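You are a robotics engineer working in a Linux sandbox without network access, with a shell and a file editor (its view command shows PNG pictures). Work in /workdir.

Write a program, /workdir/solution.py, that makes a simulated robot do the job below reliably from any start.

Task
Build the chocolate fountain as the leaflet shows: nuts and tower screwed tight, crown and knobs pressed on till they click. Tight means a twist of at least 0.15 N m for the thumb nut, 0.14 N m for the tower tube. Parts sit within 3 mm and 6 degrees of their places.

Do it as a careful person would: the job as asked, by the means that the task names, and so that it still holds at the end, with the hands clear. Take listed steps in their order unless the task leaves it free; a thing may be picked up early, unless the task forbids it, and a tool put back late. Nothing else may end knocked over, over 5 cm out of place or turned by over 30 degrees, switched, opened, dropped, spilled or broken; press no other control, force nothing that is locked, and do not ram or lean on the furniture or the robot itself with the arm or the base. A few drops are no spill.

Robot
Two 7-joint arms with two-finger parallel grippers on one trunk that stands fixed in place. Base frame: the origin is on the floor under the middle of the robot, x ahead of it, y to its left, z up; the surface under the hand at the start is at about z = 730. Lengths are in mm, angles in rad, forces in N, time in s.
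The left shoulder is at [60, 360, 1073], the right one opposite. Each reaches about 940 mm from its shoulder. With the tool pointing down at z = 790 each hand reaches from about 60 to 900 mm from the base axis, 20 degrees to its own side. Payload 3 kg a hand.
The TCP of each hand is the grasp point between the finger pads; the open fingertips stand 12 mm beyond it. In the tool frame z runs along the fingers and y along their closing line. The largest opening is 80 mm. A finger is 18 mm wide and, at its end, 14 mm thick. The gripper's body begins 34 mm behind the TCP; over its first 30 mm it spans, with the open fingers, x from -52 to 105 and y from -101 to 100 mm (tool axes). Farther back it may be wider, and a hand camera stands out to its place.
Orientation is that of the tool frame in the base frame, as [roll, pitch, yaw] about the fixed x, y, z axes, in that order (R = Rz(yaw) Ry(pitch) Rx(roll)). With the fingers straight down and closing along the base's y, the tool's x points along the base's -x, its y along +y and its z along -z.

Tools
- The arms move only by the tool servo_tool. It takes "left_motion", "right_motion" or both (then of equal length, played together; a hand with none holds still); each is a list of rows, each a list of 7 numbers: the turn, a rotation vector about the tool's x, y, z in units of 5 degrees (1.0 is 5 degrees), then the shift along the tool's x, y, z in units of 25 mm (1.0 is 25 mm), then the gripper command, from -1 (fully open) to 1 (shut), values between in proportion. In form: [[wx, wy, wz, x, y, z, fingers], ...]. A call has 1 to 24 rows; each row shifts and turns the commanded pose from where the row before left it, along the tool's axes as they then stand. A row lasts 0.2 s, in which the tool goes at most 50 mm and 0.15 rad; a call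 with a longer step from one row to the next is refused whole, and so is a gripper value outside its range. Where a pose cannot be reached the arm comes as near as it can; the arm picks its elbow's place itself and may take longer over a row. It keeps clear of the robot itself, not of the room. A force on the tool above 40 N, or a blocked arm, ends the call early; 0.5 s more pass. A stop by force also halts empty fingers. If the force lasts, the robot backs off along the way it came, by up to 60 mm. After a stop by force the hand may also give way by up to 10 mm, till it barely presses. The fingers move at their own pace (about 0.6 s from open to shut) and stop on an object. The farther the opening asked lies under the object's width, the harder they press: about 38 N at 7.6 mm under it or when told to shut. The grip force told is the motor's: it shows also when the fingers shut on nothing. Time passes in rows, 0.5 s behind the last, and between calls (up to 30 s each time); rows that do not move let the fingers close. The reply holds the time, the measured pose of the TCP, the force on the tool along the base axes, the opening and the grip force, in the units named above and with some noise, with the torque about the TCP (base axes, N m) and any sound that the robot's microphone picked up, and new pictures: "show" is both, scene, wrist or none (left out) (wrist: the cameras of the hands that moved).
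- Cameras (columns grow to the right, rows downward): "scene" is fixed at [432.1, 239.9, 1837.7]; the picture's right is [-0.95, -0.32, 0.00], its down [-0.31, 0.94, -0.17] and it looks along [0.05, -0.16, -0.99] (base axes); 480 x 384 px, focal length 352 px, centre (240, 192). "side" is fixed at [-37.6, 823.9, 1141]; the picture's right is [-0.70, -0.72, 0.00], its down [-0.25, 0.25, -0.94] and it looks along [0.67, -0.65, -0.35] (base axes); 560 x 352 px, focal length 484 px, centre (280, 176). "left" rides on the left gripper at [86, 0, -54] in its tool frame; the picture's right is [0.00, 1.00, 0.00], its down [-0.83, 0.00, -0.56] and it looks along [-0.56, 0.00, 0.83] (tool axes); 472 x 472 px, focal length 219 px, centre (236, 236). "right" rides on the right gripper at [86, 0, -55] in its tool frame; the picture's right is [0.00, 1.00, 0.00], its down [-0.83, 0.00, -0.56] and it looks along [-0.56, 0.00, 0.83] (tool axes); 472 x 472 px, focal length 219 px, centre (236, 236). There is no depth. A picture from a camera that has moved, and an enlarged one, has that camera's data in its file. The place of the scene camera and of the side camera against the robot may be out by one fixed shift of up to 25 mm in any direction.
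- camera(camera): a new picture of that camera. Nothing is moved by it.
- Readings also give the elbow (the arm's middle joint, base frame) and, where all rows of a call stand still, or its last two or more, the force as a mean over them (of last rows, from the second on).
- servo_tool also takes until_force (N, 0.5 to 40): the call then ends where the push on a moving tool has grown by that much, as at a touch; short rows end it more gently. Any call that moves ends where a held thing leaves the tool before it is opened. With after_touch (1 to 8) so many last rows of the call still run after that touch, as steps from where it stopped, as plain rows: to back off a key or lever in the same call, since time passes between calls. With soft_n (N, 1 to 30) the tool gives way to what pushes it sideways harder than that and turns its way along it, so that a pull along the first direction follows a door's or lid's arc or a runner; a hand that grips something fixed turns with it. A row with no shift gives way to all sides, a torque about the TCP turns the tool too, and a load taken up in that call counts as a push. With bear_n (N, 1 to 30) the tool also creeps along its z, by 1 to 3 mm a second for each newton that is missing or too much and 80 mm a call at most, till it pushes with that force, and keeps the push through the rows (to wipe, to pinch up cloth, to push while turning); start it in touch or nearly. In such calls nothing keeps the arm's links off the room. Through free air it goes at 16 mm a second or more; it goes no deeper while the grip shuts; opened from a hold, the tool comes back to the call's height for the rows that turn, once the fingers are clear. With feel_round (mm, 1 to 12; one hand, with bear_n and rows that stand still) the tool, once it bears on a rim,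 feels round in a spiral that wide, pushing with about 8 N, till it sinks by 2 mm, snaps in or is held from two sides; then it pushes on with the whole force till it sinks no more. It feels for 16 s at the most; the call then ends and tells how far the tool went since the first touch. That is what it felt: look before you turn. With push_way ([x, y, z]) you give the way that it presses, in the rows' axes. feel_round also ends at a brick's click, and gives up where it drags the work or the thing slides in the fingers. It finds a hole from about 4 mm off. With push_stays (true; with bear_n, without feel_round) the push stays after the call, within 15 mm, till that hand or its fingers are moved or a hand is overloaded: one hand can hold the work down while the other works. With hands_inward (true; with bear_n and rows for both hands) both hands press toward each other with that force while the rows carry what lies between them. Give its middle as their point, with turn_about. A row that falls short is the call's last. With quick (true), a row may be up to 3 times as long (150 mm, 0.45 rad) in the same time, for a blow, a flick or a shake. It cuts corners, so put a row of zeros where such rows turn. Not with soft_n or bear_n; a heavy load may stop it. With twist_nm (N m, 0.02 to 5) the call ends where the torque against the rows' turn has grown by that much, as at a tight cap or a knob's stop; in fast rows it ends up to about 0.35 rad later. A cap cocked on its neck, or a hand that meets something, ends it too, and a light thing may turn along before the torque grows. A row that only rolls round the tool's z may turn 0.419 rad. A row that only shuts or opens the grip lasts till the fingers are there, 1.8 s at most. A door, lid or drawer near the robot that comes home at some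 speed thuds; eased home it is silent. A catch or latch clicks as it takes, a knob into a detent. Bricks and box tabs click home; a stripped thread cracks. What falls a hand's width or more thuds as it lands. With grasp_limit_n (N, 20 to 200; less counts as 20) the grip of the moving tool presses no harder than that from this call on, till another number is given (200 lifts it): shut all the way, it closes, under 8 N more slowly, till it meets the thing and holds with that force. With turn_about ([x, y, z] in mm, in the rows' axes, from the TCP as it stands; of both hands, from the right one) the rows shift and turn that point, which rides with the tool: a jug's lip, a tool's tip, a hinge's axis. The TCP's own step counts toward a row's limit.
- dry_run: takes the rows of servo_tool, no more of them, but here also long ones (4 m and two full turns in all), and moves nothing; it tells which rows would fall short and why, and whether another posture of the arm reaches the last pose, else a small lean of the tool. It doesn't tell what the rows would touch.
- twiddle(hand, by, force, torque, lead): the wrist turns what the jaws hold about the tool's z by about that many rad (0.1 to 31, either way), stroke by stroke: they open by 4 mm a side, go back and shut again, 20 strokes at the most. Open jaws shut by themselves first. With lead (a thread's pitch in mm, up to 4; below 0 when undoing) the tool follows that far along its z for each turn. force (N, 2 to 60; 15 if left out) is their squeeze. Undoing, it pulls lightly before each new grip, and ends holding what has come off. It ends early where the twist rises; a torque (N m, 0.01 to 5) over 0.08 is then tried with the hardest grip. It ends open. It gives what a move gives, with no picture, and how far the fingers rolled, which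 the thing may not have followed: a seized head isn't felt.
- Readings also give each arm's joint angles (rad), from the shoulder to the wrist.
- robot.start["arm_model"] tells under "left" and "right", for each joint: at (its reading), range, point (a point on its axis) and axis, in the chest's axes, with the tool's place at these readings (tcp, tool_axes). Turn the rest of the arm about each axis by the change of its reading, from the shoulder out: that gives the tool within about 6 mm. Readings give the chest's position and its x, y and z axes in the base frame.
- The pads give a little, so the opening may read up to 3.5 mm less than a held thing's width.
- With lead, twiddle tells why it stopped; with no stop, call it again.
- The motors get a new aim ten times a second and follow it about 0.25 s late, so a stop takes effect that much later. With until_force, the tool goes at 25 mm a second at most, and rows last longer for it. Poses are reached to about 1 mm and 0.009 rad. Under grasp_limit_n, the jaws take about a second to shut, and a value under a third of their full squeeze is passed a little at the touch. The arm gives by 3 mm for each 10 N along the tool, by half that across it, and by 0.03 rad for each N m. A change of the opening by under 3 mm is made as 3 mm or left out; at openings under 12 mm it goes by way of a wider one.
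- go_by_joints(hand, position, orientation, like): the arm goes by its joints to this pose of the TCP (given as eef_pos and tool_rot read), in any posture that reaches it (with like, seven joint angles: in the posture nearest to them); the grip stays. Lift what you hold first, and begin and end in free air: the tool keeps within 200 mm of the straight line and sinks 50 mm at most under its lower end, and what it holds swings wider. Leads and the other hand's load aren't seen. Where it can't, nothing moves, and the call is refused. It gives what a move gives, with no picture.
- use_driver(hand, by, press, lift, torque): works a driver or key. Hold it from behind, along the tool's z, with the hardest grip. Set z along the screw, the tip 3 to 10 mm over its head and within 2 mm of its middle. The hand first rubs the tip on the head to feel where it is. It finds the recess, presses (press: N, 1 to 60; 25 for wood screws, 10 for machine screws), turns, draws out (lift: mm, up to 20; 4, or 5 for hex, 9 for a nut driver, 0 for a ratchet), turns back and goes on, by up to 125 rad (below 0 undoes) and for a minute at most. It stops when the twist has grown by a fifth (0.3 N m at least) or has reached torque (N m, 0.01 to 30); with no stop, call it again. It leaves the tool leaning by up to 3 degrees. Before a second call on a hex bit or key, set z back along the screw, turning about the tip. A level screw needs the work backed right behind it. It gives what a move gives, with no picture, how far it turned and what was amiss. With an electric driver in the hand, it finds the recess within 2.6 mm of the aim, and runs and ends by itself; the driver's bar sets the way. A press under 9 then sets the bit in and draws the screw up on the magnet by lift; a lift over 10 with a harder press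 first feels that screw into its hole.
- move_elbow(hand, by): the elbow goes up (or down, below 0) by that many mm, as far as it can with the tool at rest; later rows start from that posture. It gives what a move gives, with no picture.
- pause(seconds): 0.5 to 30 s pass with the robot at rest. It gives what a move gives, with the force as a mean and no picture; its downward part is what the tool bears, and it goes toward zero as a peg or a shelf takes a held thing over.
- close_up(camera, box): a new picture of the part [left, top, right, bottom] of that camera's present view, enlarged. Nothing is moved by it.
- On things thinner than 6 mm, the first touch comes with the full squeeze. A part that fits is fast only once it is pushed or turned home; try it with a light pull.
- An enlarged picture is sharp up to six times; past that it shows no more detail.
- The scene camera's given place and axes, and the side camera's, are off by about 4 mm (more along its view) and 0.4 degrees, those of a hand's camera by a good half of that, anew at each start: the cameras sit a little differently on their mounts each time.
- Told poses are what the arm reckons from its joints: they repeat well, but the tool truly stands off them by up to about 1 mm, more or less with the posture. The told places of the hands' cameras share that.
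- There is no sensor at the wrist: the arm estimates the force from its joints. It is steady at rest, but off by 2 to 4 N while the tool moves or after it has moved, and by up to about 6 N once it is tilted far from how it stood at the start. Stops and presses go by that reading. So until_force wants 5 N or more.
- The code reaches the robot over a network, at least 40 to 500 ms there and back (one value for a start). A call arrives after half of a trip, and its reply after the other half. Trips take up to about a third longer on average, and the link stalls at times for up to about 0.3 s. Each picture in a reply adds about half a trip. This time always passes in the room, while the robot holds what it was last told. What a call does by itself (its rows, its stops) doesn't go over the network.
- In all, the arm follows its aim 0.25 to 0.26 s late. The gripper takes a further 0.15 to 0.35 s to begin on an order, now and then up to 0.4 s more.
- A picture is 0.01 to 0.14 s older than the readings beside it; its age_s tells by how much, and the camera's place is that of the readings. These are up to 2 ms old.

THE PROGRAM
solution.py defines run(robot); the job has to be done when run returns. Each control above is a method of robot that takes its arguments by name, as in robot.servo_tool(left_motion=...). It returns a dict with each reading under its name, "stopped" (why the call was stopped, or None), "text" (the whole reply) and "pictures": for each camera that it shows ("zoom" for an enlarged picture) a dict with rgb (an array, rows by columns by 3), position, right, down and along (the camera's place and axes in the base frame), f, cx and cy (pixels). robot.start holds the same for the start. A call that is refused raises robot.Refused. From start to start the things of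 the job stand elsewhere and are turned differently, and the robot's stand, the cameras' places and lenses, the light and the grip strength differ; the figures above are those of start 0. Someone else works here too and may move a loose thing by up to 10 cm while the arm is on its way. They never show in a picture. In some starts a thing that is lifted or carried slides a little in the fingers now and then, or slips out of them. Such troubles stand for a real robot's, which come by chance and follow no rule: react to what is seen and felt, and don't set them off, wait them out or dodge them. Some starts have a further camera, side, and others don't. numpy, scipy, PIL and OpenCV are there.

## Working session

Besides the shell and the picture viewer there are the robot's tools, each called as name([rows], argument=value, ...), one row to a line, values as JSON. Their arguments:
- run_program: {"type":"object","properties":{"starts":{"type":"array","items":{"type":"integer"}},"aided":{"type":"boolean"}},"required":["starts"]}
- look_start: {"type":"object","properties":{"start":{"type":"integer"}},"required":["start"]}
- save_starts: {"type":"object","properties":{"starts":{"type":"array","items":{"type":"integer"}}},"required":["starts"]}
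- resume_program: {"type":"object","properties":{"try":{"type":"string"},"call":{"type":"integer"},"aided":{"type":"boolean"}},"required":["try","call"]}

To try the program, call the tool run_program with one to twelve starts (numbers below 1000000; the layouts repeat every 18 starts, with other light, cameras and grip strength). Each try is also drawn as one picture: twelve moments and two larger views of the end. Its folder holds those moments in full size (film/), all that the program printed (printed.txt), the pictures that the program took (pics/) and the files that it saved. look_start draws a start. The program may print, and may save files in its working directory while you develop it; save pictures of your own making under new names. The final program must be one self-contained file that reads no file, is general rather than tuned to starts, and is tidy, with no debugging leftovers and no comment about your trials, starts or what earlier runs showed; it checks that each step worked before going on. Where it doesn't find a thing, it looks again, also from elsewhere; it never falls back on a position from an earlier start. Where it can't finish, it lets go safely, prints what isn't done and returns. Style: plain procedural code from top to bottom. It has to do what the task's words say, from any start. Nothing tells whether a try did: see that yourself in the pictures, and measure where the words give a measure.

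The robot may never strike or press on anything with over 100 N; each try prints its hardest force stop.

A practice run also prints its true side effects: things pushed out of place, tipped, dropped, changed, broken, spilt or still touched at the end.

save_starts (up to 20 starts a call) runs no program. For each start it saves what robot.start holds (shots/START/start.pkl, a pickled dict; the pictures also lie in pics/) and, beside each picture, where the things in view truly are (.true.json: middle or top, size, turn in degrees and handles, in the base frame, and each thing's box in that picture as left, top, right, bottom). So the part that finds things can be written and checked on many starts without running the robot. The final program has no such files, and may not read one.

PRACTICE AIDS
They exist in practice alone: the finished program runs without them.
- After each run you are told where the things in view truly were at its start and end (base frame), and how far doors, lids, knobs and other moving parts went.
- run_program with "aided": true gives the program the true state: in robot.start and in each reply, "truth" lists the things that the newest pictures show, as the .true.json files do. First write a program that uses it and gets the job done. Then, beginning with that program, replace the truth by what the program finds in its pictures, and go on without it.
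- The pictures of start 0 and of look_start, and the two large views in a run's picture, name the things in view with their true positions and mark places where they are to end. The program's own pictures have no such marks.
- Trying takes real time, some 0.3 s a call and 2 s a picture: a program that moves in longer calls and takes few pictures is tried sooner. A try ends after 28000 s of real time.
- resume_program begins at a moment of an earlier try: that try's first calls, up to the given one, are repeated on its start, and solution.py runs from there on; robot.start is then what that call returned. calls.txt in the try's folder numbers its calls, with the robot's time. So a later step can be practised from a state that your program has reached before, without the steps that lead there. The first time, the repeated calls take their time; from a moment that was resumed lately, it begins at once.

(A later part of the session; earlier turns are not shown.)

run_program(starts=[414,415,416,417,418,419,420,421,422,423,424,425])

```text
start 414: the program ran to its end; ended at 1436 s after 446 calls; force stops 0; side effects: none; picture: runs/054_start414/film.png
truly, at the start (base frame, mm): fountain base middle [639.0, 150.0, 767.0], turned -93.0 degrees; fountain basin middle [546.0, 359.0, 746.0], turned -90.0 degrees; shaft seal middle [808.0, 211.0, 734.0], turned -132.0 degrees; tower foot middle [747.0, 308.0, 741.0], turned -159.0 degrees; auger middle [700.0, -89.0, 814.0], turned -97.0 degrees; large tier middle [717.0, 490.0, 743.0], turned -103.0 degrees; spacer sleeve middle [448.0, 507.0, 737.0], turned 115.0 degrees; medium tier middle [731.0, -229.0, 742.0], turned 170.0 degrees; spacer sleeve middle [581.0, 494.0, 737.0], turned 118.0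 degrees; small tier middle [483.0, -222.0, 741.0], turned 45.0 degrees; thumb nut middle [491.0, 191.0, 745.0], turned 139.0 degrees; thumb nut middle [482.0, 239.0, 745.0], turned 177.0 degrees; thumb nut middle [485.0, -94.0, 745.0], turned 112.0 degrees; tower tube middle [563.0, -50.0, 750.0], turned 117.0 degrees; crown middle [447.0, -18.0, 745.0], turned -8.0 degrees; heat knob middle [490.0, 59.0, 739.0], turned 150.0 degrees
truly, at the end (base frame, mm): fountain base middle [638.0, 149.0, 767.0], turned -94.0 degrees; fountain basin middle [669.0, 146.0, 796.0], turned -93.0 degrees; shaft seal middle [669.0, 147.0, 787.0], turned -107.0 degrees; tower foot middle [663.0, 138.0, 794.0], turned 147.0 degrees; auger middle [669.0, 146.0, 863.0], turned -96.0 degrees; large tier middle [670.0, 147.0, 835.0], turned -106.0 degrees; spacer sleeve middle [670.0, 147.0, 855.0], turned 112.0 degrees; medium tier middle [670.0, 147.0, 864.0], turned -57.0 degrees; spacer sleeve middle [670.0, 147.0, 883.0], turned 98.0 degrees; small tier middle [669.0, 146.0, 893.0], turned 46.0 degrees; thumb nut middle [650.0, 187.0, 802.0], turned 59.0 degrees; thumb nut middle [645.0, 111.0, 802.0], turned 61.0 degrees; thumb nut middle [713.0, 144.0, 802.0], turned 34.0 degrees; tower tube middle [669.0, 147.0, 854.0], turned -116.0 degrees; crown middle [669.0, 147.0, 922.0], turned -11.0 degrees; heat knob middle [558.0, 186.0, 763.0], turned -121.0 degrees
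the foot is not properly between the fingers
The fountain is built.

start 415: the program ran to its end; ended at 1328 s after 431 calls; force stops 0; side effects: none; picture: runs/054_start415/film.png
truly, at the start (base frame, mm): fountain base middle [689.0, -69.0, 767.0], turned -82.0 degrees; fountain basin middle [549.0, 199.0, 746.0], turned -87.0 degrees; shaft seal middle [515.0, -78.0, 734.0], turned 11.0 degrees; tower foot middle [821.0, 89.0, 741.0], turned 0.0 degrees; auger middle [836.0, -295.0, 814.0], turned -69.0 degrees; large tier middle [842.0, 248.0, 743.0], turned 13.0 degrees; spacer sleeve middle [509.0, 340.0, 737.0], turned -60.0 degrees; medium tier middle [853.0, -415.0, 742.0], turned -153.0 degrees; spacer sleeve middle [670.0, 336.0, 737.0], turned -91.0 degrees; small tier middle [589.0, -257.0, 741.0], turned -112.0 degrees; thumb nut middle [548.0, -378.0, 745.0], turned -27.0 degrees; thumb nut middle [733.0, -206.0, 745.0], turned -22.0 degrees; thumb nut middle [719.0, -481.0, 745.0], turned 96.0 degrees; tower tube middle [654.0, -466.0, 750.0], turned -164.0 degrees; crown middle [725.0, -344.0, 745.0], turned 175.0 degrees; heat knob middle [842.0, -116.0, 739.0], turned -162.0 degrees
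truly, at the end (base frame, mm): fountain base middle [688.0, -69.0, 767.0], turned -82.0 degrees; fountain basin middle [718.0, -63.0, 796.0], turned -82.0 degrees; shaft seal middle [718.0, -64.0, 787.0], turned 0.0 degrees; tower foot middle [711.0, -55.0, 794.0], turned 38.0 degrees; auger middle [718.0, -64.0, 863.0], turned -51.0 degrees; large tier middle [718.0, -64.0, 835.0], turned -8.0 degrees; spacer sleeve middle [718.0, -65.0, 855.0], turned -67.0 degrees; medium tier middle [717.0, -64.0, 864.0], turned -143.0 degrees; spacer sleeve middle [718.0, -64.0, 883.0], turned -113.0 degrees; small tier middle [718.0, -64.0, 893.0], turned -104.0 degrees; thumb nut middle [691.0, -30.0, 802.0], turned -53.0 degrees; thumb nut middle [762.0, -59.0, 802.0], turned -118.0 degrees; thumb nut middle [702.0, -106.0, 802.0], turned 99.0 degrees; tower tube middle [718.0, -64.0, 854.0], turned -86.0 degrees; crown middle [718.0, -64.0, 922.0], turned -175.0 degrees; heat knob middle [601.0, -49.0, 763.0], turned -163.0 degrees
The fountain is built.

start 416: the program ran to its end; ended at 1494 s after 436 calls; force stops 0; side effects: none; picture: runs/054_start416/film.png
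truly, at the start (base frame, mm): fountain base middle [615.0, 40.0, 767.0], turned -100.0 degrees; fountain basin middle [496.0, 259.0, 746.0], turned -90.0 degrees; shaft seal middle [440.0, -63.0, 734.0], turned -67.0 degrees; tower foot middle [688.0, 240.0, 741.0], turned 68.0 degrees; auger middle [640.0, -191.0, 814.0], turned -77.0 degrees; large tier middle [746.0, 422.0, 743.0], turned 102.0 degrees; spacer sleeve middle [461.0, 399.0, 737.0], turned 167.0 degrees; medium tier middle [530.0, -321.0, 742.0], turned -35.0 degrees; spacer sleeve middle [388.0, 442.0, 737.0], turned -84.0 degrees; small tier middle [511.0, -147.0, 741.0], turned -69.0 degrees; thumb nut middle [452.0, 2.0, 745.0], turned 120.0 degrees; thumb nut middle [457.0, 61.0, 745.0], turned -161.0 degrees; thumb nut middle [389.0, -192.0, 745.0], turned 171.0 degrees; tower tube middle [847.0, -170.0, 750.0], turned -1.0 degrees; crown middle [777.0, -257.0, 745.0], turned 114.0 degrees; heat knob middle [407.0, -317.0, 739.0], turned 49.0 degrees
truly, at the end (base frame, mm): fountain base middle [612.0, 40.0, 767.0], turned -101.0 degrees; fountain basin middle [643.0, 35.0, 796.0], turned -102.0 degrees; shaft seal middle [643.0, 34.0, 787.0], turned -71.0 degrees; tower foot middle [640.0, 45.0, 794.0], turned 18.0 degrees; auger middle [642.0, 33.0, 863.0], turned -52.0 degrees; large tier middle [643.0, 34.0, 835.0], turned 92.0 degrees; spacer sleeve middle [643.0, 34.0, 855.0], turned 156.0 degrees; medium tier middle [643.0, 34.0, 864.0], turned -15.0 degrees; spacer sleeve middle [643.0, 34.0, 883.0], turned -94.0 degrees; small tier middle [642.0, 34.0, 893.0], turned -63.0 degrees; thumb nut middle [686.0, 25.0, 802.0], turned 107.0 degrees; thumb nut middle [629.0, 75.0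, 802.0], turned 132.0 degrees; thumb nut middle [614.0, 1.0, 802.0], turned 78.0 degrees; tower tube middle [643.0, 34.0, 854.0], turned -179.0 degrees; crown middle [643.0, 34.0, 922.0], turned 119.0 degrees; heat knob middle [537.0, 88.0, 763.0], turned -19.0 degrees
the left camera could not be measured
The fountain is built.

start 417: the program ran to its end; ended at 1483 s after 483 calls; force stops 0; side effects: none; picture: runs/054_start417/film.png
truly, at the start (base frame, mm): fountain base middle [535.0, -1.0, 767.0], turned -90.0 degrees; fountain basin middle [446.0, 194.0, 746.0], turned 83.0 degrees; shaft seal middle [697.0, 19.0, 734.0], turned -86.0 degrees; tower foot middle [642.0, 169.0, 741.0], turned 154.0 degrees; auger middle [630.0, -225.0, 814.0], turned -114.0 degrees; large tier middle [707.0, 336.0, 743.0], turned 148.0 degrees; spacer sleeve middle [367.0, 400.0, 737.0], turned -144.0 degrees; medium tier middle [621.0, -337.0, 742.0], turned 4.0 degrees; spacer sleeve middle [561.0, 381.0, 737.0], turned 148.0 degrees; small tier middle [478.0, -379.0, 741.0], turned 69.0 degrees; thumb nut middle [369.0, -322.0, 745.0], turned -170.0 degrees; thumb nut middle [515.0, -180.0, 745.0], turned -111.0 degrees; thumb nut middle [356.0, -75.0, 745.0], turned -32.0 degrees; tower tube middle [377.0, -2.0, 750.0], turned 180.0 degrees; crown middle [489.0, -270.0, 745.0], turned 98.0 degrees; heat knob middle [414.0, -202.0, 739.0], turned 65.0 degrees
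truly, at the end (base frame, mm): fountain base middle [532.0, -1.0, 767.0], turned -91.0 degrees; fountain basin middle [563.0, -3.0, 796.0], turned 149.0 degrees; shaft seal middle [563.0, -2.0, 787.0], turned -131.0 degrees; tower foot middle [558.0, -12.0, 794.0], turned 149.0 degrees; auger middle [562.0, -2.0, 863.0], turned -94.0 degrees; large tier middle [564.0, -1.0, 835.0], turned 119.0 degrees; spacer sleeve middle [564.0, -2.0, 855.0], turned -144.0 degrees; medium tier middle [564.0, -2.0, 864.0], turned 35.0 degrees; spacer sleeve middle [563.0, -2.0, 883.0], turned 114.0 degrees; small tier middle [564.0, -2.0, 893.0], turned 100.0 degrees; thumb nut middle [540.0, -39.0, 802.0], turned -165.0 degrees; thumb nut middle [542.0, 37.0, 802.0], turned -144.0 degrees; thumb nut middle [607.0, -3.0, 802.0], turned -139.0 degrees; tower tube middle [564.0, -2.0, 854.0], turned -76.0 degrees; crown middle [564.0, -2.0, 922.0], turned 99.0 degrees; heat knob middle [450.0, 33.0, 763.0], turned 25.0 degrees
the sleeve is not properly between the fingers
The fountain is built.

start 418: the program ran to its end; ended at 1461 s after 464 calls; force stops 0; side effects: none; picture: runs/054_start418/film.png
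truly, at the start (base frame, mm): fountain base middle [489.0, 153.0, 767.0], turned -86.0 degrees; fountain basin middle [388.0, 391.0, 746.0], turned -74.0 degrees; shaft seal middle [456.0, 18.0, 734.0], turned -121.0 degrees; tower foot middle [605.0, 359.0, 741.0], turned -82.0 degrees; auger middle [576.0, -91.0, 814.0], turned -90.0 degrees; large tier middle [593.0, 504.0, 743.0], turned 109.0 degrees; spacer sleeve middle [298.0, 547.0, 737.0], turned -123.0 degrees; medium tier middle [567.0, -241.0, 742.0], turned -99.0 degrees; spacer sleeve middle [402.0, 546.0, 737.0], turned 82.0 degrees; small tier middle [334.0, -239.0, 741.0], turned 59.0 degrees; thumb nut middle [636.0, 102.0, 745.0], turned 9.0 degrees; thumb nut middle [454.0, -43.0, 745.0], turned -74.0 degrees; thumb nut middle [326.0, 125.0, 745.0], turned -173.0 degrees; tower tube middle [515.0, -104.0, 750.0], turned 160.0 degrees; crown middle [450.0, -235.0, 745.0], turned -151.0 degrees; heat knob middle [322.0, -53.0, 739.0], turned 101.0 degrees
truly, at the end (base frame, mm): fountain base middle [485.0, 153.0, 767.0], turned -87.0 degrees; fountain basin middle [516.0, 156.0, 796.0], turned -87.0 degrees; shaft seal middle [516.0, 155.0, 787.0], turned -118.0 degrees; tower foot middle [528.0, 156.0, 794.0], turned -87.0 degrees; auger middle [517.0, 154.0, 863.0], turned -89.0 degrees; large tier middle [516.0, 156.0, 835.0], turned 109.0 degrees; spacer sleeve middle [517.0, 155.0, 883.0], turned -133.0 degrees; medium tier middle [517.0, 155.0, 864.0], turned -95.0 degrees; spacer sleeve middle [516.0, 155.0, 855.0], turned 86.0 degrees; small tier middle [517.0, 155.0, 893.0], turned 64.0 degrees; thumb nut middle [496.0, 116.0, 802.0], turned 157.0 degrees; thumb nut middle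 [560.0, 157.0, 802.0], turned -148.0 degrees; thumb nut middle [492.0, 192.0, 802.0], turned 113.0 degrees; tower tube middle [516.0, 155.0, 854.0], turned -101.0 degrees; crown middle [516.0, 155.0, 922.0], turned -145.0 degrees; heat knob middle [401.0, 181.0, 763.0], turned 31.0 degrees
the foot is not properly between the fingers
the crown has slipped out of the fingers
the right hand did not get where it was sent
The fountain is built.

start 419: the program ran to its end; ended at 1374 s after 452 calls; force stops 0; side effects: none; picture: runs/054_start419/film.png
truly, at the start (base frame, mm): fountain base middle [627.0, -32.0, 767.0], turned -89.0 degrees; fountain basin middle [496.0, 159.0, 746.0], turned -90.0 degrees; shaft seal middle [435.0, 22.0, 734.0], turned 13.0 degrees; tower foot middle [707.0, 186.0, 741.0], turned -94.0 degrees; auger middle [724.0, -270.0, 814.0], turned -89.0 degrees; large tier middle [636.0, 319.0, 743.0], turned -90.0 degrees; spacer sleeve middle [424.0, 317.0, 737.0], turned 70.0 degrees; medium tier middle [611.0, -411.0, 742.0], turned -93.0 degrees; spacer sleeve middle [514.0, 318.0, 737.0], turned -47.0 degrees; small tier middle [455.0, -434.0, 741.0], turned -83.0 degrees; thumb nut middle [636.0, -236.0, 745.0], turned 16.0 degrees; thumb nut middle [388.0, -231.0, 745.0], turned -10.0 degrees; thumb nut middle [432.0, -171.0, 745.0], turned 138.0 degrees; tower tube middle [756.0, -77.0, 750.0], turned 146.0 degrees; crown middle [765.0, -352.0, 745.0], turned 144.0 degrees; heat knob middle [520.0, -159.0, 739.0], turned 179.0 degrees
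truly, at the end (base frame, mm): fountain base middle [625.0, -33.0, 767.0], turned -89.0 degrees; fountain basin middle [656.0, -31.0, 796.0], turned -89.0 degrees; shaft seal middle [656.0, -32.0, 787.0], turned 15.0 degrees; tower foot middle [668.0, -32.0, 794.0], turned -89.0 degrees; auger middle [656.0, -31.0, 863.0], turned -68.0 degrees; large tier middle [657.0, -32.0, 835.0], turned -100.0 degrees; spacer sleeve middle [657.0, -32.0, 855.0], turned 57.0 degrees; medium tier middle [657.0, -32.0, 864.0], turned -76.0 degrees; spacer sleeve middle [657.0, -31.0, 883.0], turned -60.0 degrees; small tier middle [657.0, -32.0, 893.0], turned -66.0 degrees; thumb nut middle [635.0, -71.0, 802.0], turned -12.0 degrees; thumb nut middle [634.0, 5.0, 802.0], turned 42.0 degrees; thumb nut middle [700.0, -32.0, 802.0], turned 137.0 degrees; tower tube middle [657.0, -32.0, 854.0], turned 126.0 degrees; crown middle [657.0, -32.0, 922.0], turned 146.0 degrees; heat knob middle [542.0, -2.0, 763.0], turned 106.0 degrees
the large tier is not properly between the fingers
The fountain is built.

start 420: the program ran to its end; ended at 1382 s after 443 calls; force stops 0; side effects: none; picture: runs/054_start420/film.png
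truly, at the start (base frame, mm): fountain base middle [587.0, -34.0, 767.0], turned -94.0 degrees; fountain basin middle [476.0, 163.0, 746.0], turned -91.0 degrees; shaft seal middle [442.0, 29.0, 734.0], turned -180.0 degrees; tower foot middle [668.0, 177.0, 741.0], turned -169.0 degrees; auger middle [686.0, -266.0, 814.0], turned -103.0 degrees; large tier middle [617.0, 332.0, 743.0], turned -88.0 degrees; spacer sleeve middle [432.0, 334.0, 737.0], turned -176.0 degrees; medium tier middle [773.0, -396.0, 742.0], turned -109.0 degrees; spacer sleeve middle [517.0, 311.0, 737.0], turned 92.0 degrees; small tier middle [442.0, -307.0, 741.0], turned -102.0 degrees; thumb nut middle [365.0, -340.0, 745.0], turned 20.0 degrees; thumb nut middle [370.0, 38.0, 745.0], turned -73.0 degrees; thumb nut middle [421.0, -47.0, 745.0], turned 127.0 degrees; tower tube middle [542.0, -290.0, 750.0], turned -79.0 degrees; crown middle [396.0, -127.0, 745.0], turned -46.0 degrees; heat knob middle [522.0, -202.0, 739.0], turned 171.0 degrees
truly, at the end (base frame, mm): fountain base middle [587.0, -33.0, 767.0], turned -96.0 degrees; fountain basin middle [618.0, -35.0, 796.0], turned -96.0 degrees; shaft seal middle [618.0, -36.0, 787.0], turned 174.0 degrees; tower foot middle [611.0, -44.0, 794.0], turned 144.0 degrees; auger middle [617.0, -36.0, 863.0], turned -83.0 degrees; large tier middle [617.0, -35.0, 835.0], turned -107.0 degrees; spacer sleeve middle [618.0, -35.0, 883.0], turned 164.0 degrees; medium tier middle [617.0, -35.0, 864.0], turned -98.0 degrees; spacer sleeve middle [617.0, -35.0, 855.0], turned 88.0 degrees; small tier middle [617.0, -35.0, 893.0], turned -92.0 degrees; thumb nut middle [592.0, -72.0, 802.0], turned -48.0 degrees; thumb nut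 middle [661.0, -40.0, 802.0], turned -63.0 degrees; thumb nut middle [599.0, 4.0, 802.0], turned 172.0 degrees; tower tube middle [617.0, -35.0, 854.0], turned -88.0 degrees; crown middle [617.0, -35.0, 922.0], turned -35.0 degrees; heat knob middle [507.0, 7.0, 763.0], turned 106.0 degrees
the basin is not properly between the fingers
The fountain is built.

start 421: the program ran to its end; ended at 1365 s after 432 calls; force stops 0; side effects: none; picture: runs/054_start421/film.png
truly, at the start (base frame, mm): fountain base middle [589.0, -8.0, 767.0], turned 86.0 degrees; fountain basin middle [446.0, 209.0, 746.0], turned -90.0 degrees; shaft seal middle [328.0, 144.0, 734.0], turned 175.0 degrees; tower foot middle [674.0, 161.0, 741.0], turned -110.0 degrees; auger middle [595.0, -258.0, 814.0], turned -65.0 degrees; large tier middle [640.0, 352.0, 743.0], turned 66.0 degrees; spacer sleeve middle [375.0, 363.0, 737.0], turned 107.0 degrees; medium tier middle [498.0, -383.0, 742.0], turned -105.0 degrees; spacer sleeve middle [443.0, 381.0, 737.0], turned 92.0 degrees; small tier middle [353.0, -215.0, 741.0], turned -35.0 degrees; thumb nut middle [403.0, -132.0, 745.0], turned -99.0 degrees; thumb nut middle [408.0, 72.0, 745.0], turned 96.0 degrees; thumb nut middle [429.0, 11.0, 745.0], turned -24.0 degrees; tower tube middle [675.0, -353.0, 750.0], turned -79.0 degrees; crown middle [453.0, -270.0, 745.0], turned -178.0 degrees; heat knob middle [334.0, -319.0, 739.0], turned -88.0 degrees
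truly, at the end (base frame, mm): fountain base middle [586.0, -9.0, 767.0], turned 85.0 degrees; fountain basin middle [554.0, -7.0, 796.0], turned -155.0 degrees; shaft seal middle [555.0, -6.0, 787.0], turned -171.0 degrees; tower foot middle [559.0, -16.0, 794.0], turned -155.0 degrees; auger middle [554.0, -5.0, 863.0], turned -38.0 degrees; large tier middle [554.0, -6.0, 835.0], turned 48.0 degrees; spacer sleeve middle [553.0, -6.0, 855.0], turned 103.0 degrees; medium tier middle [554.0, -6.0, 864.0], turned -78.0 degrees; spacer sleeve middle [554.0, -6.0, 883.0], turned 75.0 degrees; small tier middle [554.0, -6.0, 893.0], turned -21.0 degrees; thumb nut middle [580.0, 30.0, 802.0], turned 52.0 degrees; thumb nut middle [573.0, -46.0, 802.0], turned 164.0 degrees; thumb nut middle [511.0, -2.0, 802.0], turned -90.0 degrees; tower tube middle [554.0, -6.0, 854.0], turned -61.0 degrees; crown middle [554.0, -6.0, 922.0], turned -167.0 degrees; heat knob middle [665.0, -48.0, 763.0], turned -122.0 degrees
The fountain is built.

start 422: the program ran to its end; ended at 1401 s after 441 calls; force stops 0; side effects: none; picture: runs/054_start422/film.png
truly, at the start (base frame, mm): fountain base middle [579.0, 56.0, 767.0], turned -92.0 degrees; fountain basin middle [508.0, 251.0, 746.0], turned -91.0 degrees; shaft seal middle [637.0, 216.0, 734.0], turned 12.0 degrees; tower foot middle [726.0, 258.0, 741.0], turned -17.0 degrees; auger middle [701.0, -157.0, 814.0], turned -88.0 degrees; large tier middle [731.0, 399.0, 743.0], turned -97.0 degrees; spacer sleeve middle [369.0, 182.0, 737.0], turned -12.0 degrees; medium tier middle [626.0, -290.0, 742.0], turned -88.0 degrees; spacer sleeve middle [467.0, 427.0, 737.0], turned -178.0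 degrees; small tier middle [435.0, -294.0, 741.0], turned 115.0 degrees; thumb nut middle [351.0, -98.0, 745.0], turned 17.0 degrees; thumb nut middle [383.0, -35.0, 745.0], turned 126.0 degrees; thumb nut middle [492.0, -72.0, 745.0], turned -111.0 degrees; tower tube middle [635.0, -173.0, 750.0], turned 169.0 degrees; crown middle [560.0, -160.0, 745.0], turned 92.0 degrees; heat knob middle [450.0, -176.0, 739.0], turned 94.0 degrees
truly, at the end (base frame, mm): fountain base middle [578.0, 57.0, 767.0], turned -92.0 degrees; fountain basin middle [609.0, 57.0, 796.0], turned -93.0 degrees; shaft seal middle [609.0, 56.0, 787.0], turned 25.0 degrees; tower foot middle [604.0, 65.0, 794.0], turned 27.0 degrees; auger middle [608.0, 54.0, 863.0], turned -87.0 degrees; large tier middle [609.0, 55.0, 835.0], turned -113.0 degrees; spacer sleeve middle [608.0, 55.0, 855.0], turned -14.0 degrees; medium tier middle [609.0, 56.0, 864.0], turned -59.0 degrees; spacer sleeve middle [610.0, 55.0, 883.0], turned 165.0 degrees; small tier middle [609.0, 55.0, 893.0], turned 144.0 degrees; thumb nut middle [589.0, 94.0, 802.0], turned -39.0 degrees; thumb nut middle [653.0, 54.0, 802.0], turned 140.0 degrees; thumb nut middle [585.0, 18.0, 802.0], turned -120.0 degrees; tower tube middle [609.0, 55.0, 854.0], turned 131.0 degrees; crown middle [609.0, 55.0, 922.0], turned 105.0 degrees; heat knob middle [497.0, 92.0, 763.0], turned 33.0 degrees
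The fountain is built.

start 423: the program ran to its end; ended at 1191 s after 345 calls; force stops 0; side effects: none; picture: runs/054_start423/film.png
truly, at the start (base frame, mm): fountain base middle [685.0, -1.0, 767.0], turned -90.0 degrees; fountain basin middle [542.0, 235.0, 746.0], turned -4.0 degrees; shaft seal middle [679.0, 262.0, 734.0], turned -3.0 degrees; tower foot middle [811.0, 230.0, 741.0], turned -114.0 degrees; auger middle [776.0, -241.0, 814.0], turned -90.0 degrees; large tier middle [751.0, 374.0, 743.0], turned -95.0 degrees; spacer sleeve middle [535.0, 390.0, 737.0], turned 140.0 degrees; medium tier middle [587.0, -251.0, 742.0], turned -178.0 degrees; spacer sleeve middle [618.0, 371.0, 737.0], turned -159.0 degrees; small tier middle [604.0, -384.0, 741.0], turned -173.0 degrees; thumb nut middle [840.0, 118.0, 745.0], turned 56.0 degrees; thumb nut middle [584.0, -161.0, 745.0], turned -19.0 degrees; thumb nut middle [499.0, 105.0, 745.0], turned -162.0 degrees; tower tube middle [728.0, 166.0, 750.0], turned 40.0 degrees; crown middle [725.0, -357.0, 745.0], turned -39.0 degrees; heat knob middle [505.0, -13.0, 739.0], turned -110.0 degrees
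truly, at the end (base frame, mm): fountain base middle [685.0, 0.0, 767.0], turned -90.0 degrees; fountain basin middle [716.0, 1.0, 796.0], turned 30.0 degrees; shaft seal middle [716.0, 0.0, 787.0], turned -2.0 degrees; tower foot middle [728.0, 1.0, 794.0], turned -90.0 degrees; auger middle [776.0, -241.0, 814.0], turned -90.0 degrees; large tier middle [751.0, 374.0, 743.0], turned -95.0 degrees; spacer sleeve middle [535.0, 390.0, 737.0], turned 140.0 degrees; medium tier middle [587.0, -251.0, 742.0], turned -178.0 degrees; spacer sleeve middle [618.0, 371.0, 737.0], turned -159.0 degrees; small tier middle [604.0, -384.0, 741.0], turned -173.0 degrees; thumb nut middle [860.0, 25.0, 745.0], turned 59.0 degrees; thumb nut middle [694.0, 38.0, 802.0], turned -11.0 degrees; thumb nut middle [760.0, 0.0, 802.0], turned 166.0 degrees; tower tube middle [728.0, 166.0, 750.0], turned 40.0 degrees; crown middle [725.0, -357.0, 745.0], turned -39.0 degrees; heat knob middle [505.0, -13.0, 739.0], turned -110.0 degrees
the thumb nut is not where it was seen
no hand can get at the thumb nut
the thumb nut is not where it was seen
no hand can get at the thumb nut
the thumb nut is not where it was seen
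no hand can get at the thumb nut
the thumb nut is not where it was seen
no hand can get at the thumb nut
the thumb nut is not where it was seen
the thumb nut is not where it was seen
no hand can get at the thumb nut
the thumb nut is not where it was seen
Not fitted: thumb nut, tube, auger, large tier, sleeve, medium tier, sleeve, small tier, crown, red knob, white knob

start 424: the program ran to its end; ended at 1583 s after 425 calls; force stops 0; side effects: none; picture: runs/054_start424/film.png
truly, at the start (base frame, mm): fountain base middle [501.0, -13.0, 767.0], turned -91.0 degrees; fountain basin middle [401.0, 225.0, 746.0], turned 0.0 degrees; shaft seal middle [670.0, -111.0, 734.0], turned 33.0 degrees; tower foot middle [588.0, 169.0, 741.0], turned -17.0 degrees; auger middle [685.0, -271.0, 814.0], turned -79.0 degrees; large tier middle [567.0, 365.0, 743.0], turned -91.0 degrees; spacer sleeve middle [422.0, 414.0, 737.0], turned -13.0 degrees; medium tier middle [525.0, -359.0, 742.0], turned 10.0 degrees; spacer sleeve middle [678.0, 323.0, 737.0], turned -9.0 degrees; small tier middle [392.0, -282.0, 741.0], turned -28.0 degrees; thumb nut middle [414.0, -136.0, 745.0], turned -79.0 degrees; thumb nut middle [361.0, -171.0, 745.0], turned 151.0 degrees; thumb nut middle [328.0, 1.0, 745.0], turned 13.0 degrees; tower tube middle [710.0, 17.0, 750.0], turned 113.0 degrees; crown middle [535.0, -249.0, 745.0], turned -133.0 degrees; heat knob middle [378.0, 105.0, 739.0], turned 10.0 degrees
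truly, at the end (base frame, mm): fountain base middle [500.0, -13.0, 767.0], turned -92.0 degrees; fountain basin middle [531.0, -15.0, 796.0], turned -91.0 degrees; shaft seal middle [531.0, -14.0, 787.0], turned 60.0 degrees; tower foot middle [526.0, -4.0, 794.0], turned 29.0 degrees; auger middle [530.0, -14.0, 863.0], turned -60.0 degrees; large tier middle [532.0, -14.0, 835.0], turned -123.0 degrees; spacer sleeve middle [531.0, -14.0, 855.0], turned -16.0 degrees; medium tier middle [531.0, -14.0, 864.0], turned 40.0 degrees; spacer sleeve middle [532.0, -13.0, 883.0], turned -41.0 degrees; small tier middle [532.0, -14.0, 893.0], turned 0.0 degrees; thumb nut middle [510.0, 25.0, 802.0], turned -21.0 degrees; thumb nut middle [508.0, -51.0, 802.0], turned 48.0 degrees; thumb nut middle [575.0, -15.0, 802.0], turned 21.0 degrees; tower tube middle [531.0, -14.0, 854.0], turned -88.0 degrees; crown middle [531.0, -14.0, 922.0], turned -120.0 degrees; heat knob middle [418.0, 22.0, 763.0], turned 27.0 degrees
The fountain is built.

start 425: the program ran to its end; ended at 1317 s after 429 calls; force stops 0; side effects: none; picture: runs/054_start425/film.png
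truly, at the start (base frame, mm): fountain base middle [609.0, 118.0, 767.0], turned -90.0 degrees; fountain basin middle [546.0, 359.0, 746.0], turned -90.0 degrees; shaft seal middle [421.0, 359.0, 734.0], turned 38.0 degrees; tower foot middle [731.0, 282.0, 741.0], turned -105.0 degrees; auger middle [767.0, -52.0, 814.0], turned -91.0 degrees; large tier middle [685.0, 526.0, 743.0], turned -88.0 degrees; spacer sleeve middle [449.0, 535.0, 737.0], turned -60.0 degrees; medium tier middle [691.0, -200.0, 742.0], turned -34.0 degrees; spacer sleeve middle [552.0, 499.0, 737.0], turned 71.0 degrees; small tier middle [524.0, -235.0, 741.0], turned -84.0 degrees; thumb nut middle [493.0, 232.0, 745.0], turned -49.0 degrees; thumb nut middle [452.0, 56.0, 745.0], turned 36.0 degrees; thumb nut middle [426.0, -145.0, 745.0], turned -41.0 degrees; tower tube middle [844.0, 109.0, 750.0], turned -15.0 degrees; crown middle [548.0, -104.0, 745.0], turned 179.0 degrees; heat knob middle [616.0, -102.0, 739.0], turned 21.0 degrees
truly, at the end (base frame, mm): fountain base middle [607.0, 118.0, 767.0], turned -92.0 degrees; fountain basin middle [638.0, 115.0, 796.0], turned -91.0 degrees; shaft seal middle [638.0, 116.0, 787.0], turned 31.0 degrees; tower foot middle [650.0, 116.0, 794.0], turned -91.0 degrees; auger middle [640.0, 117.0, 863.0], turned -94.0 degrees; large tier middle [639.0, 117.0, 835.0], turned -103.0 degrees; spacer sleeve middle [639.0, 117.0, 883.0], turned -76.0 degrees; medium tier middle [639.0, 117.0, 864.0], turned -4.0 degrees; spacer sleeve middle [639.0, 116.0, 855.0], turned 71.0 degrees; small tier middle [639.0, 116.0, 893.0], turned -54.0 degrees; thumb nut middle [615.0, 79.0, 802.0], turned 140.0 degrees; thumb nut middle [682.0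, 116.0, 802.0], turned 112.0 degrees; thumb nut middle [617.0, 155.0, 802.0], turned -15.0 degrees; tower tube middle [639.0, 117.0, 854.0], turned 61.0 degrees; crown middle [639.0, 117.0, 922.0], turned 178.0 degrees; heat knob middle [525.0, 152.0, 763.0], turned -25.0 degrees
The fountain is built.
```

```bash
cd /workdir && cmp solution.py final_054.py && echo same && wc -l solution.py && ls runs | tail -30 && ls runs/054_start423 && cat runs/054_start423/printed.txt | tail -40
```

```text
same
1816 solution.py
044_start330
044_start333
044_start335
044_start338
045_start400
046_start340
046_start341
046_start343
046_start344
046_start346
046_start349
047_start341
048_start341
049_start341
050_start349
051_start349
052_start344
053_start349
054_start414
054_start415
054_start416
054_start417
054_start418
054_start419
054_start420
054_start421
054_start422
054_start423
054_start424
054_start425
calls.txt
film
film.png
pics
printed.txt
solution.py
the thumb nut is not where it was seen
no hand can get at the thumb nut
the thumb nut is not where it was seen
no hand can get at the thumb nut
the thumb nut is not where it was seen
no hand can get at the thumb nut
the thumb nut is not where it was seen
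no hand can get at the thumb nut
the thumb nut is not where it was seen
the thumb nut is not where it was seen
no hand can get at the thumb nut
the thumb nut is not where it was seen
Not fitted: thumb nut, tube, auger, large tier, sleeve, medium tier, sleeve, small tier, crown, red knob, white knob
```

View /workdir/runs/054_start423/film.png

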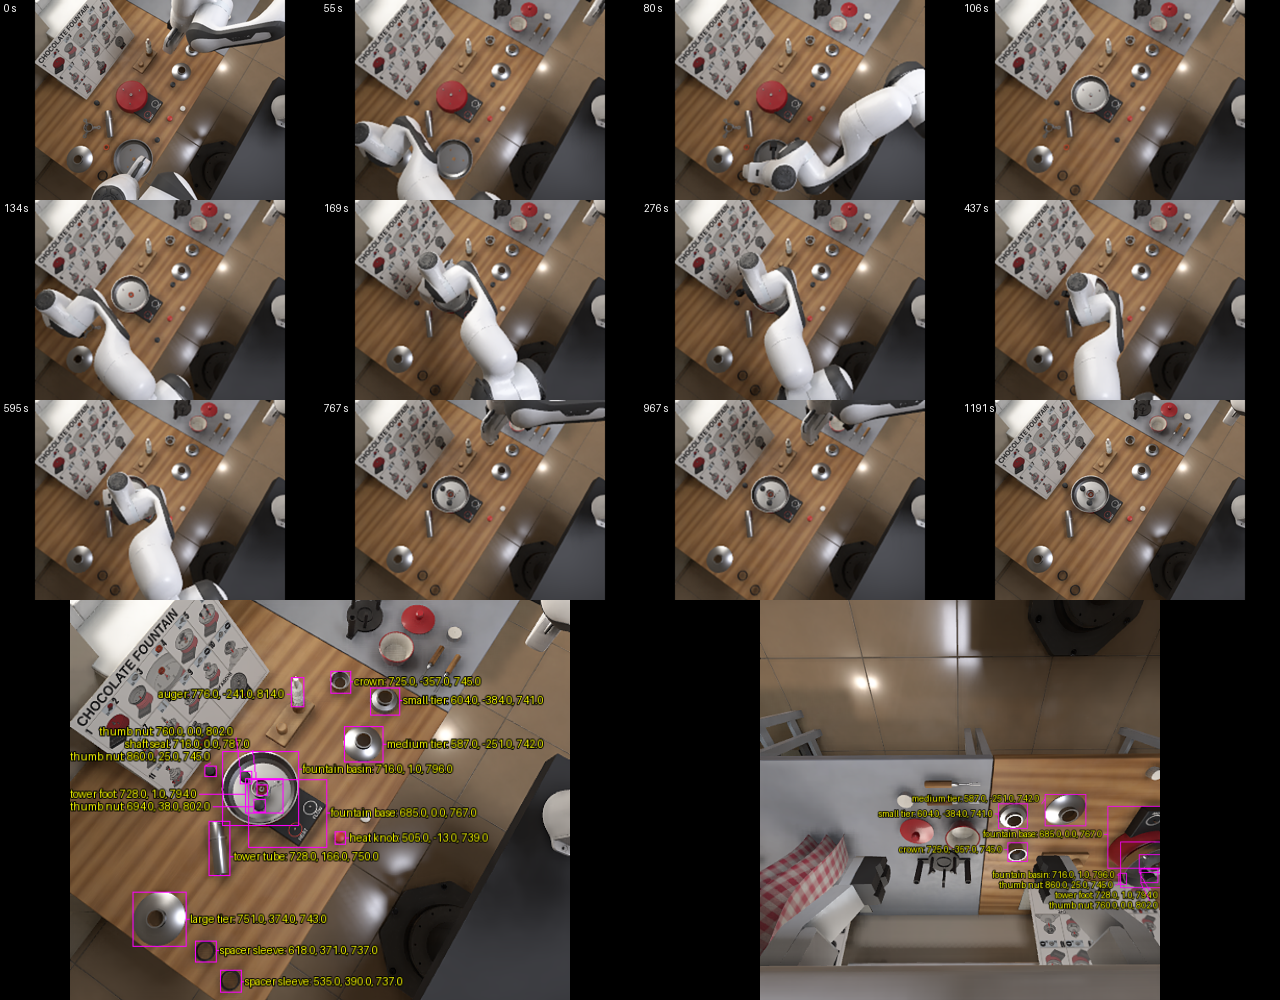

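```bash
cd /workdir && cat runs/054_start423/printed.txt | head -40; wc -l runs/054_start423/calls.txt; ls runs/054_start423/pics | wc -l; wc -l src/*
```

```text
the thumb nut is not where it was seen
no hand can get at the thumb nut
the thumb nut is not where it was seen
no hand can get at the thumb nut
the thumb nut is not where it was seen
no hand can get at the thumb nut
the thumb nut is not where it was seen
no hand can get at the thumb nut
the thumb nut is not where it was seen
the thumb nut is not where it was seen
no hand can get at the thumb nut
the thumb nut is not where it was seen
Not fitted: thumb nut, tube, auger, large tier, sleeve, medium tier, sleeve, small tier, crown, red knob, white knob
345 runs/054_start423/calls.txt
438
  135 src/00_head.py
  119 src/10_motion.py
  205 src/20_vision.py
  163 src/30_find.py
  200 src/35_room.py
  292 src/40_survey.py
  399 src/50_handle.py
  303 src/60_build.py
 1816 total
```

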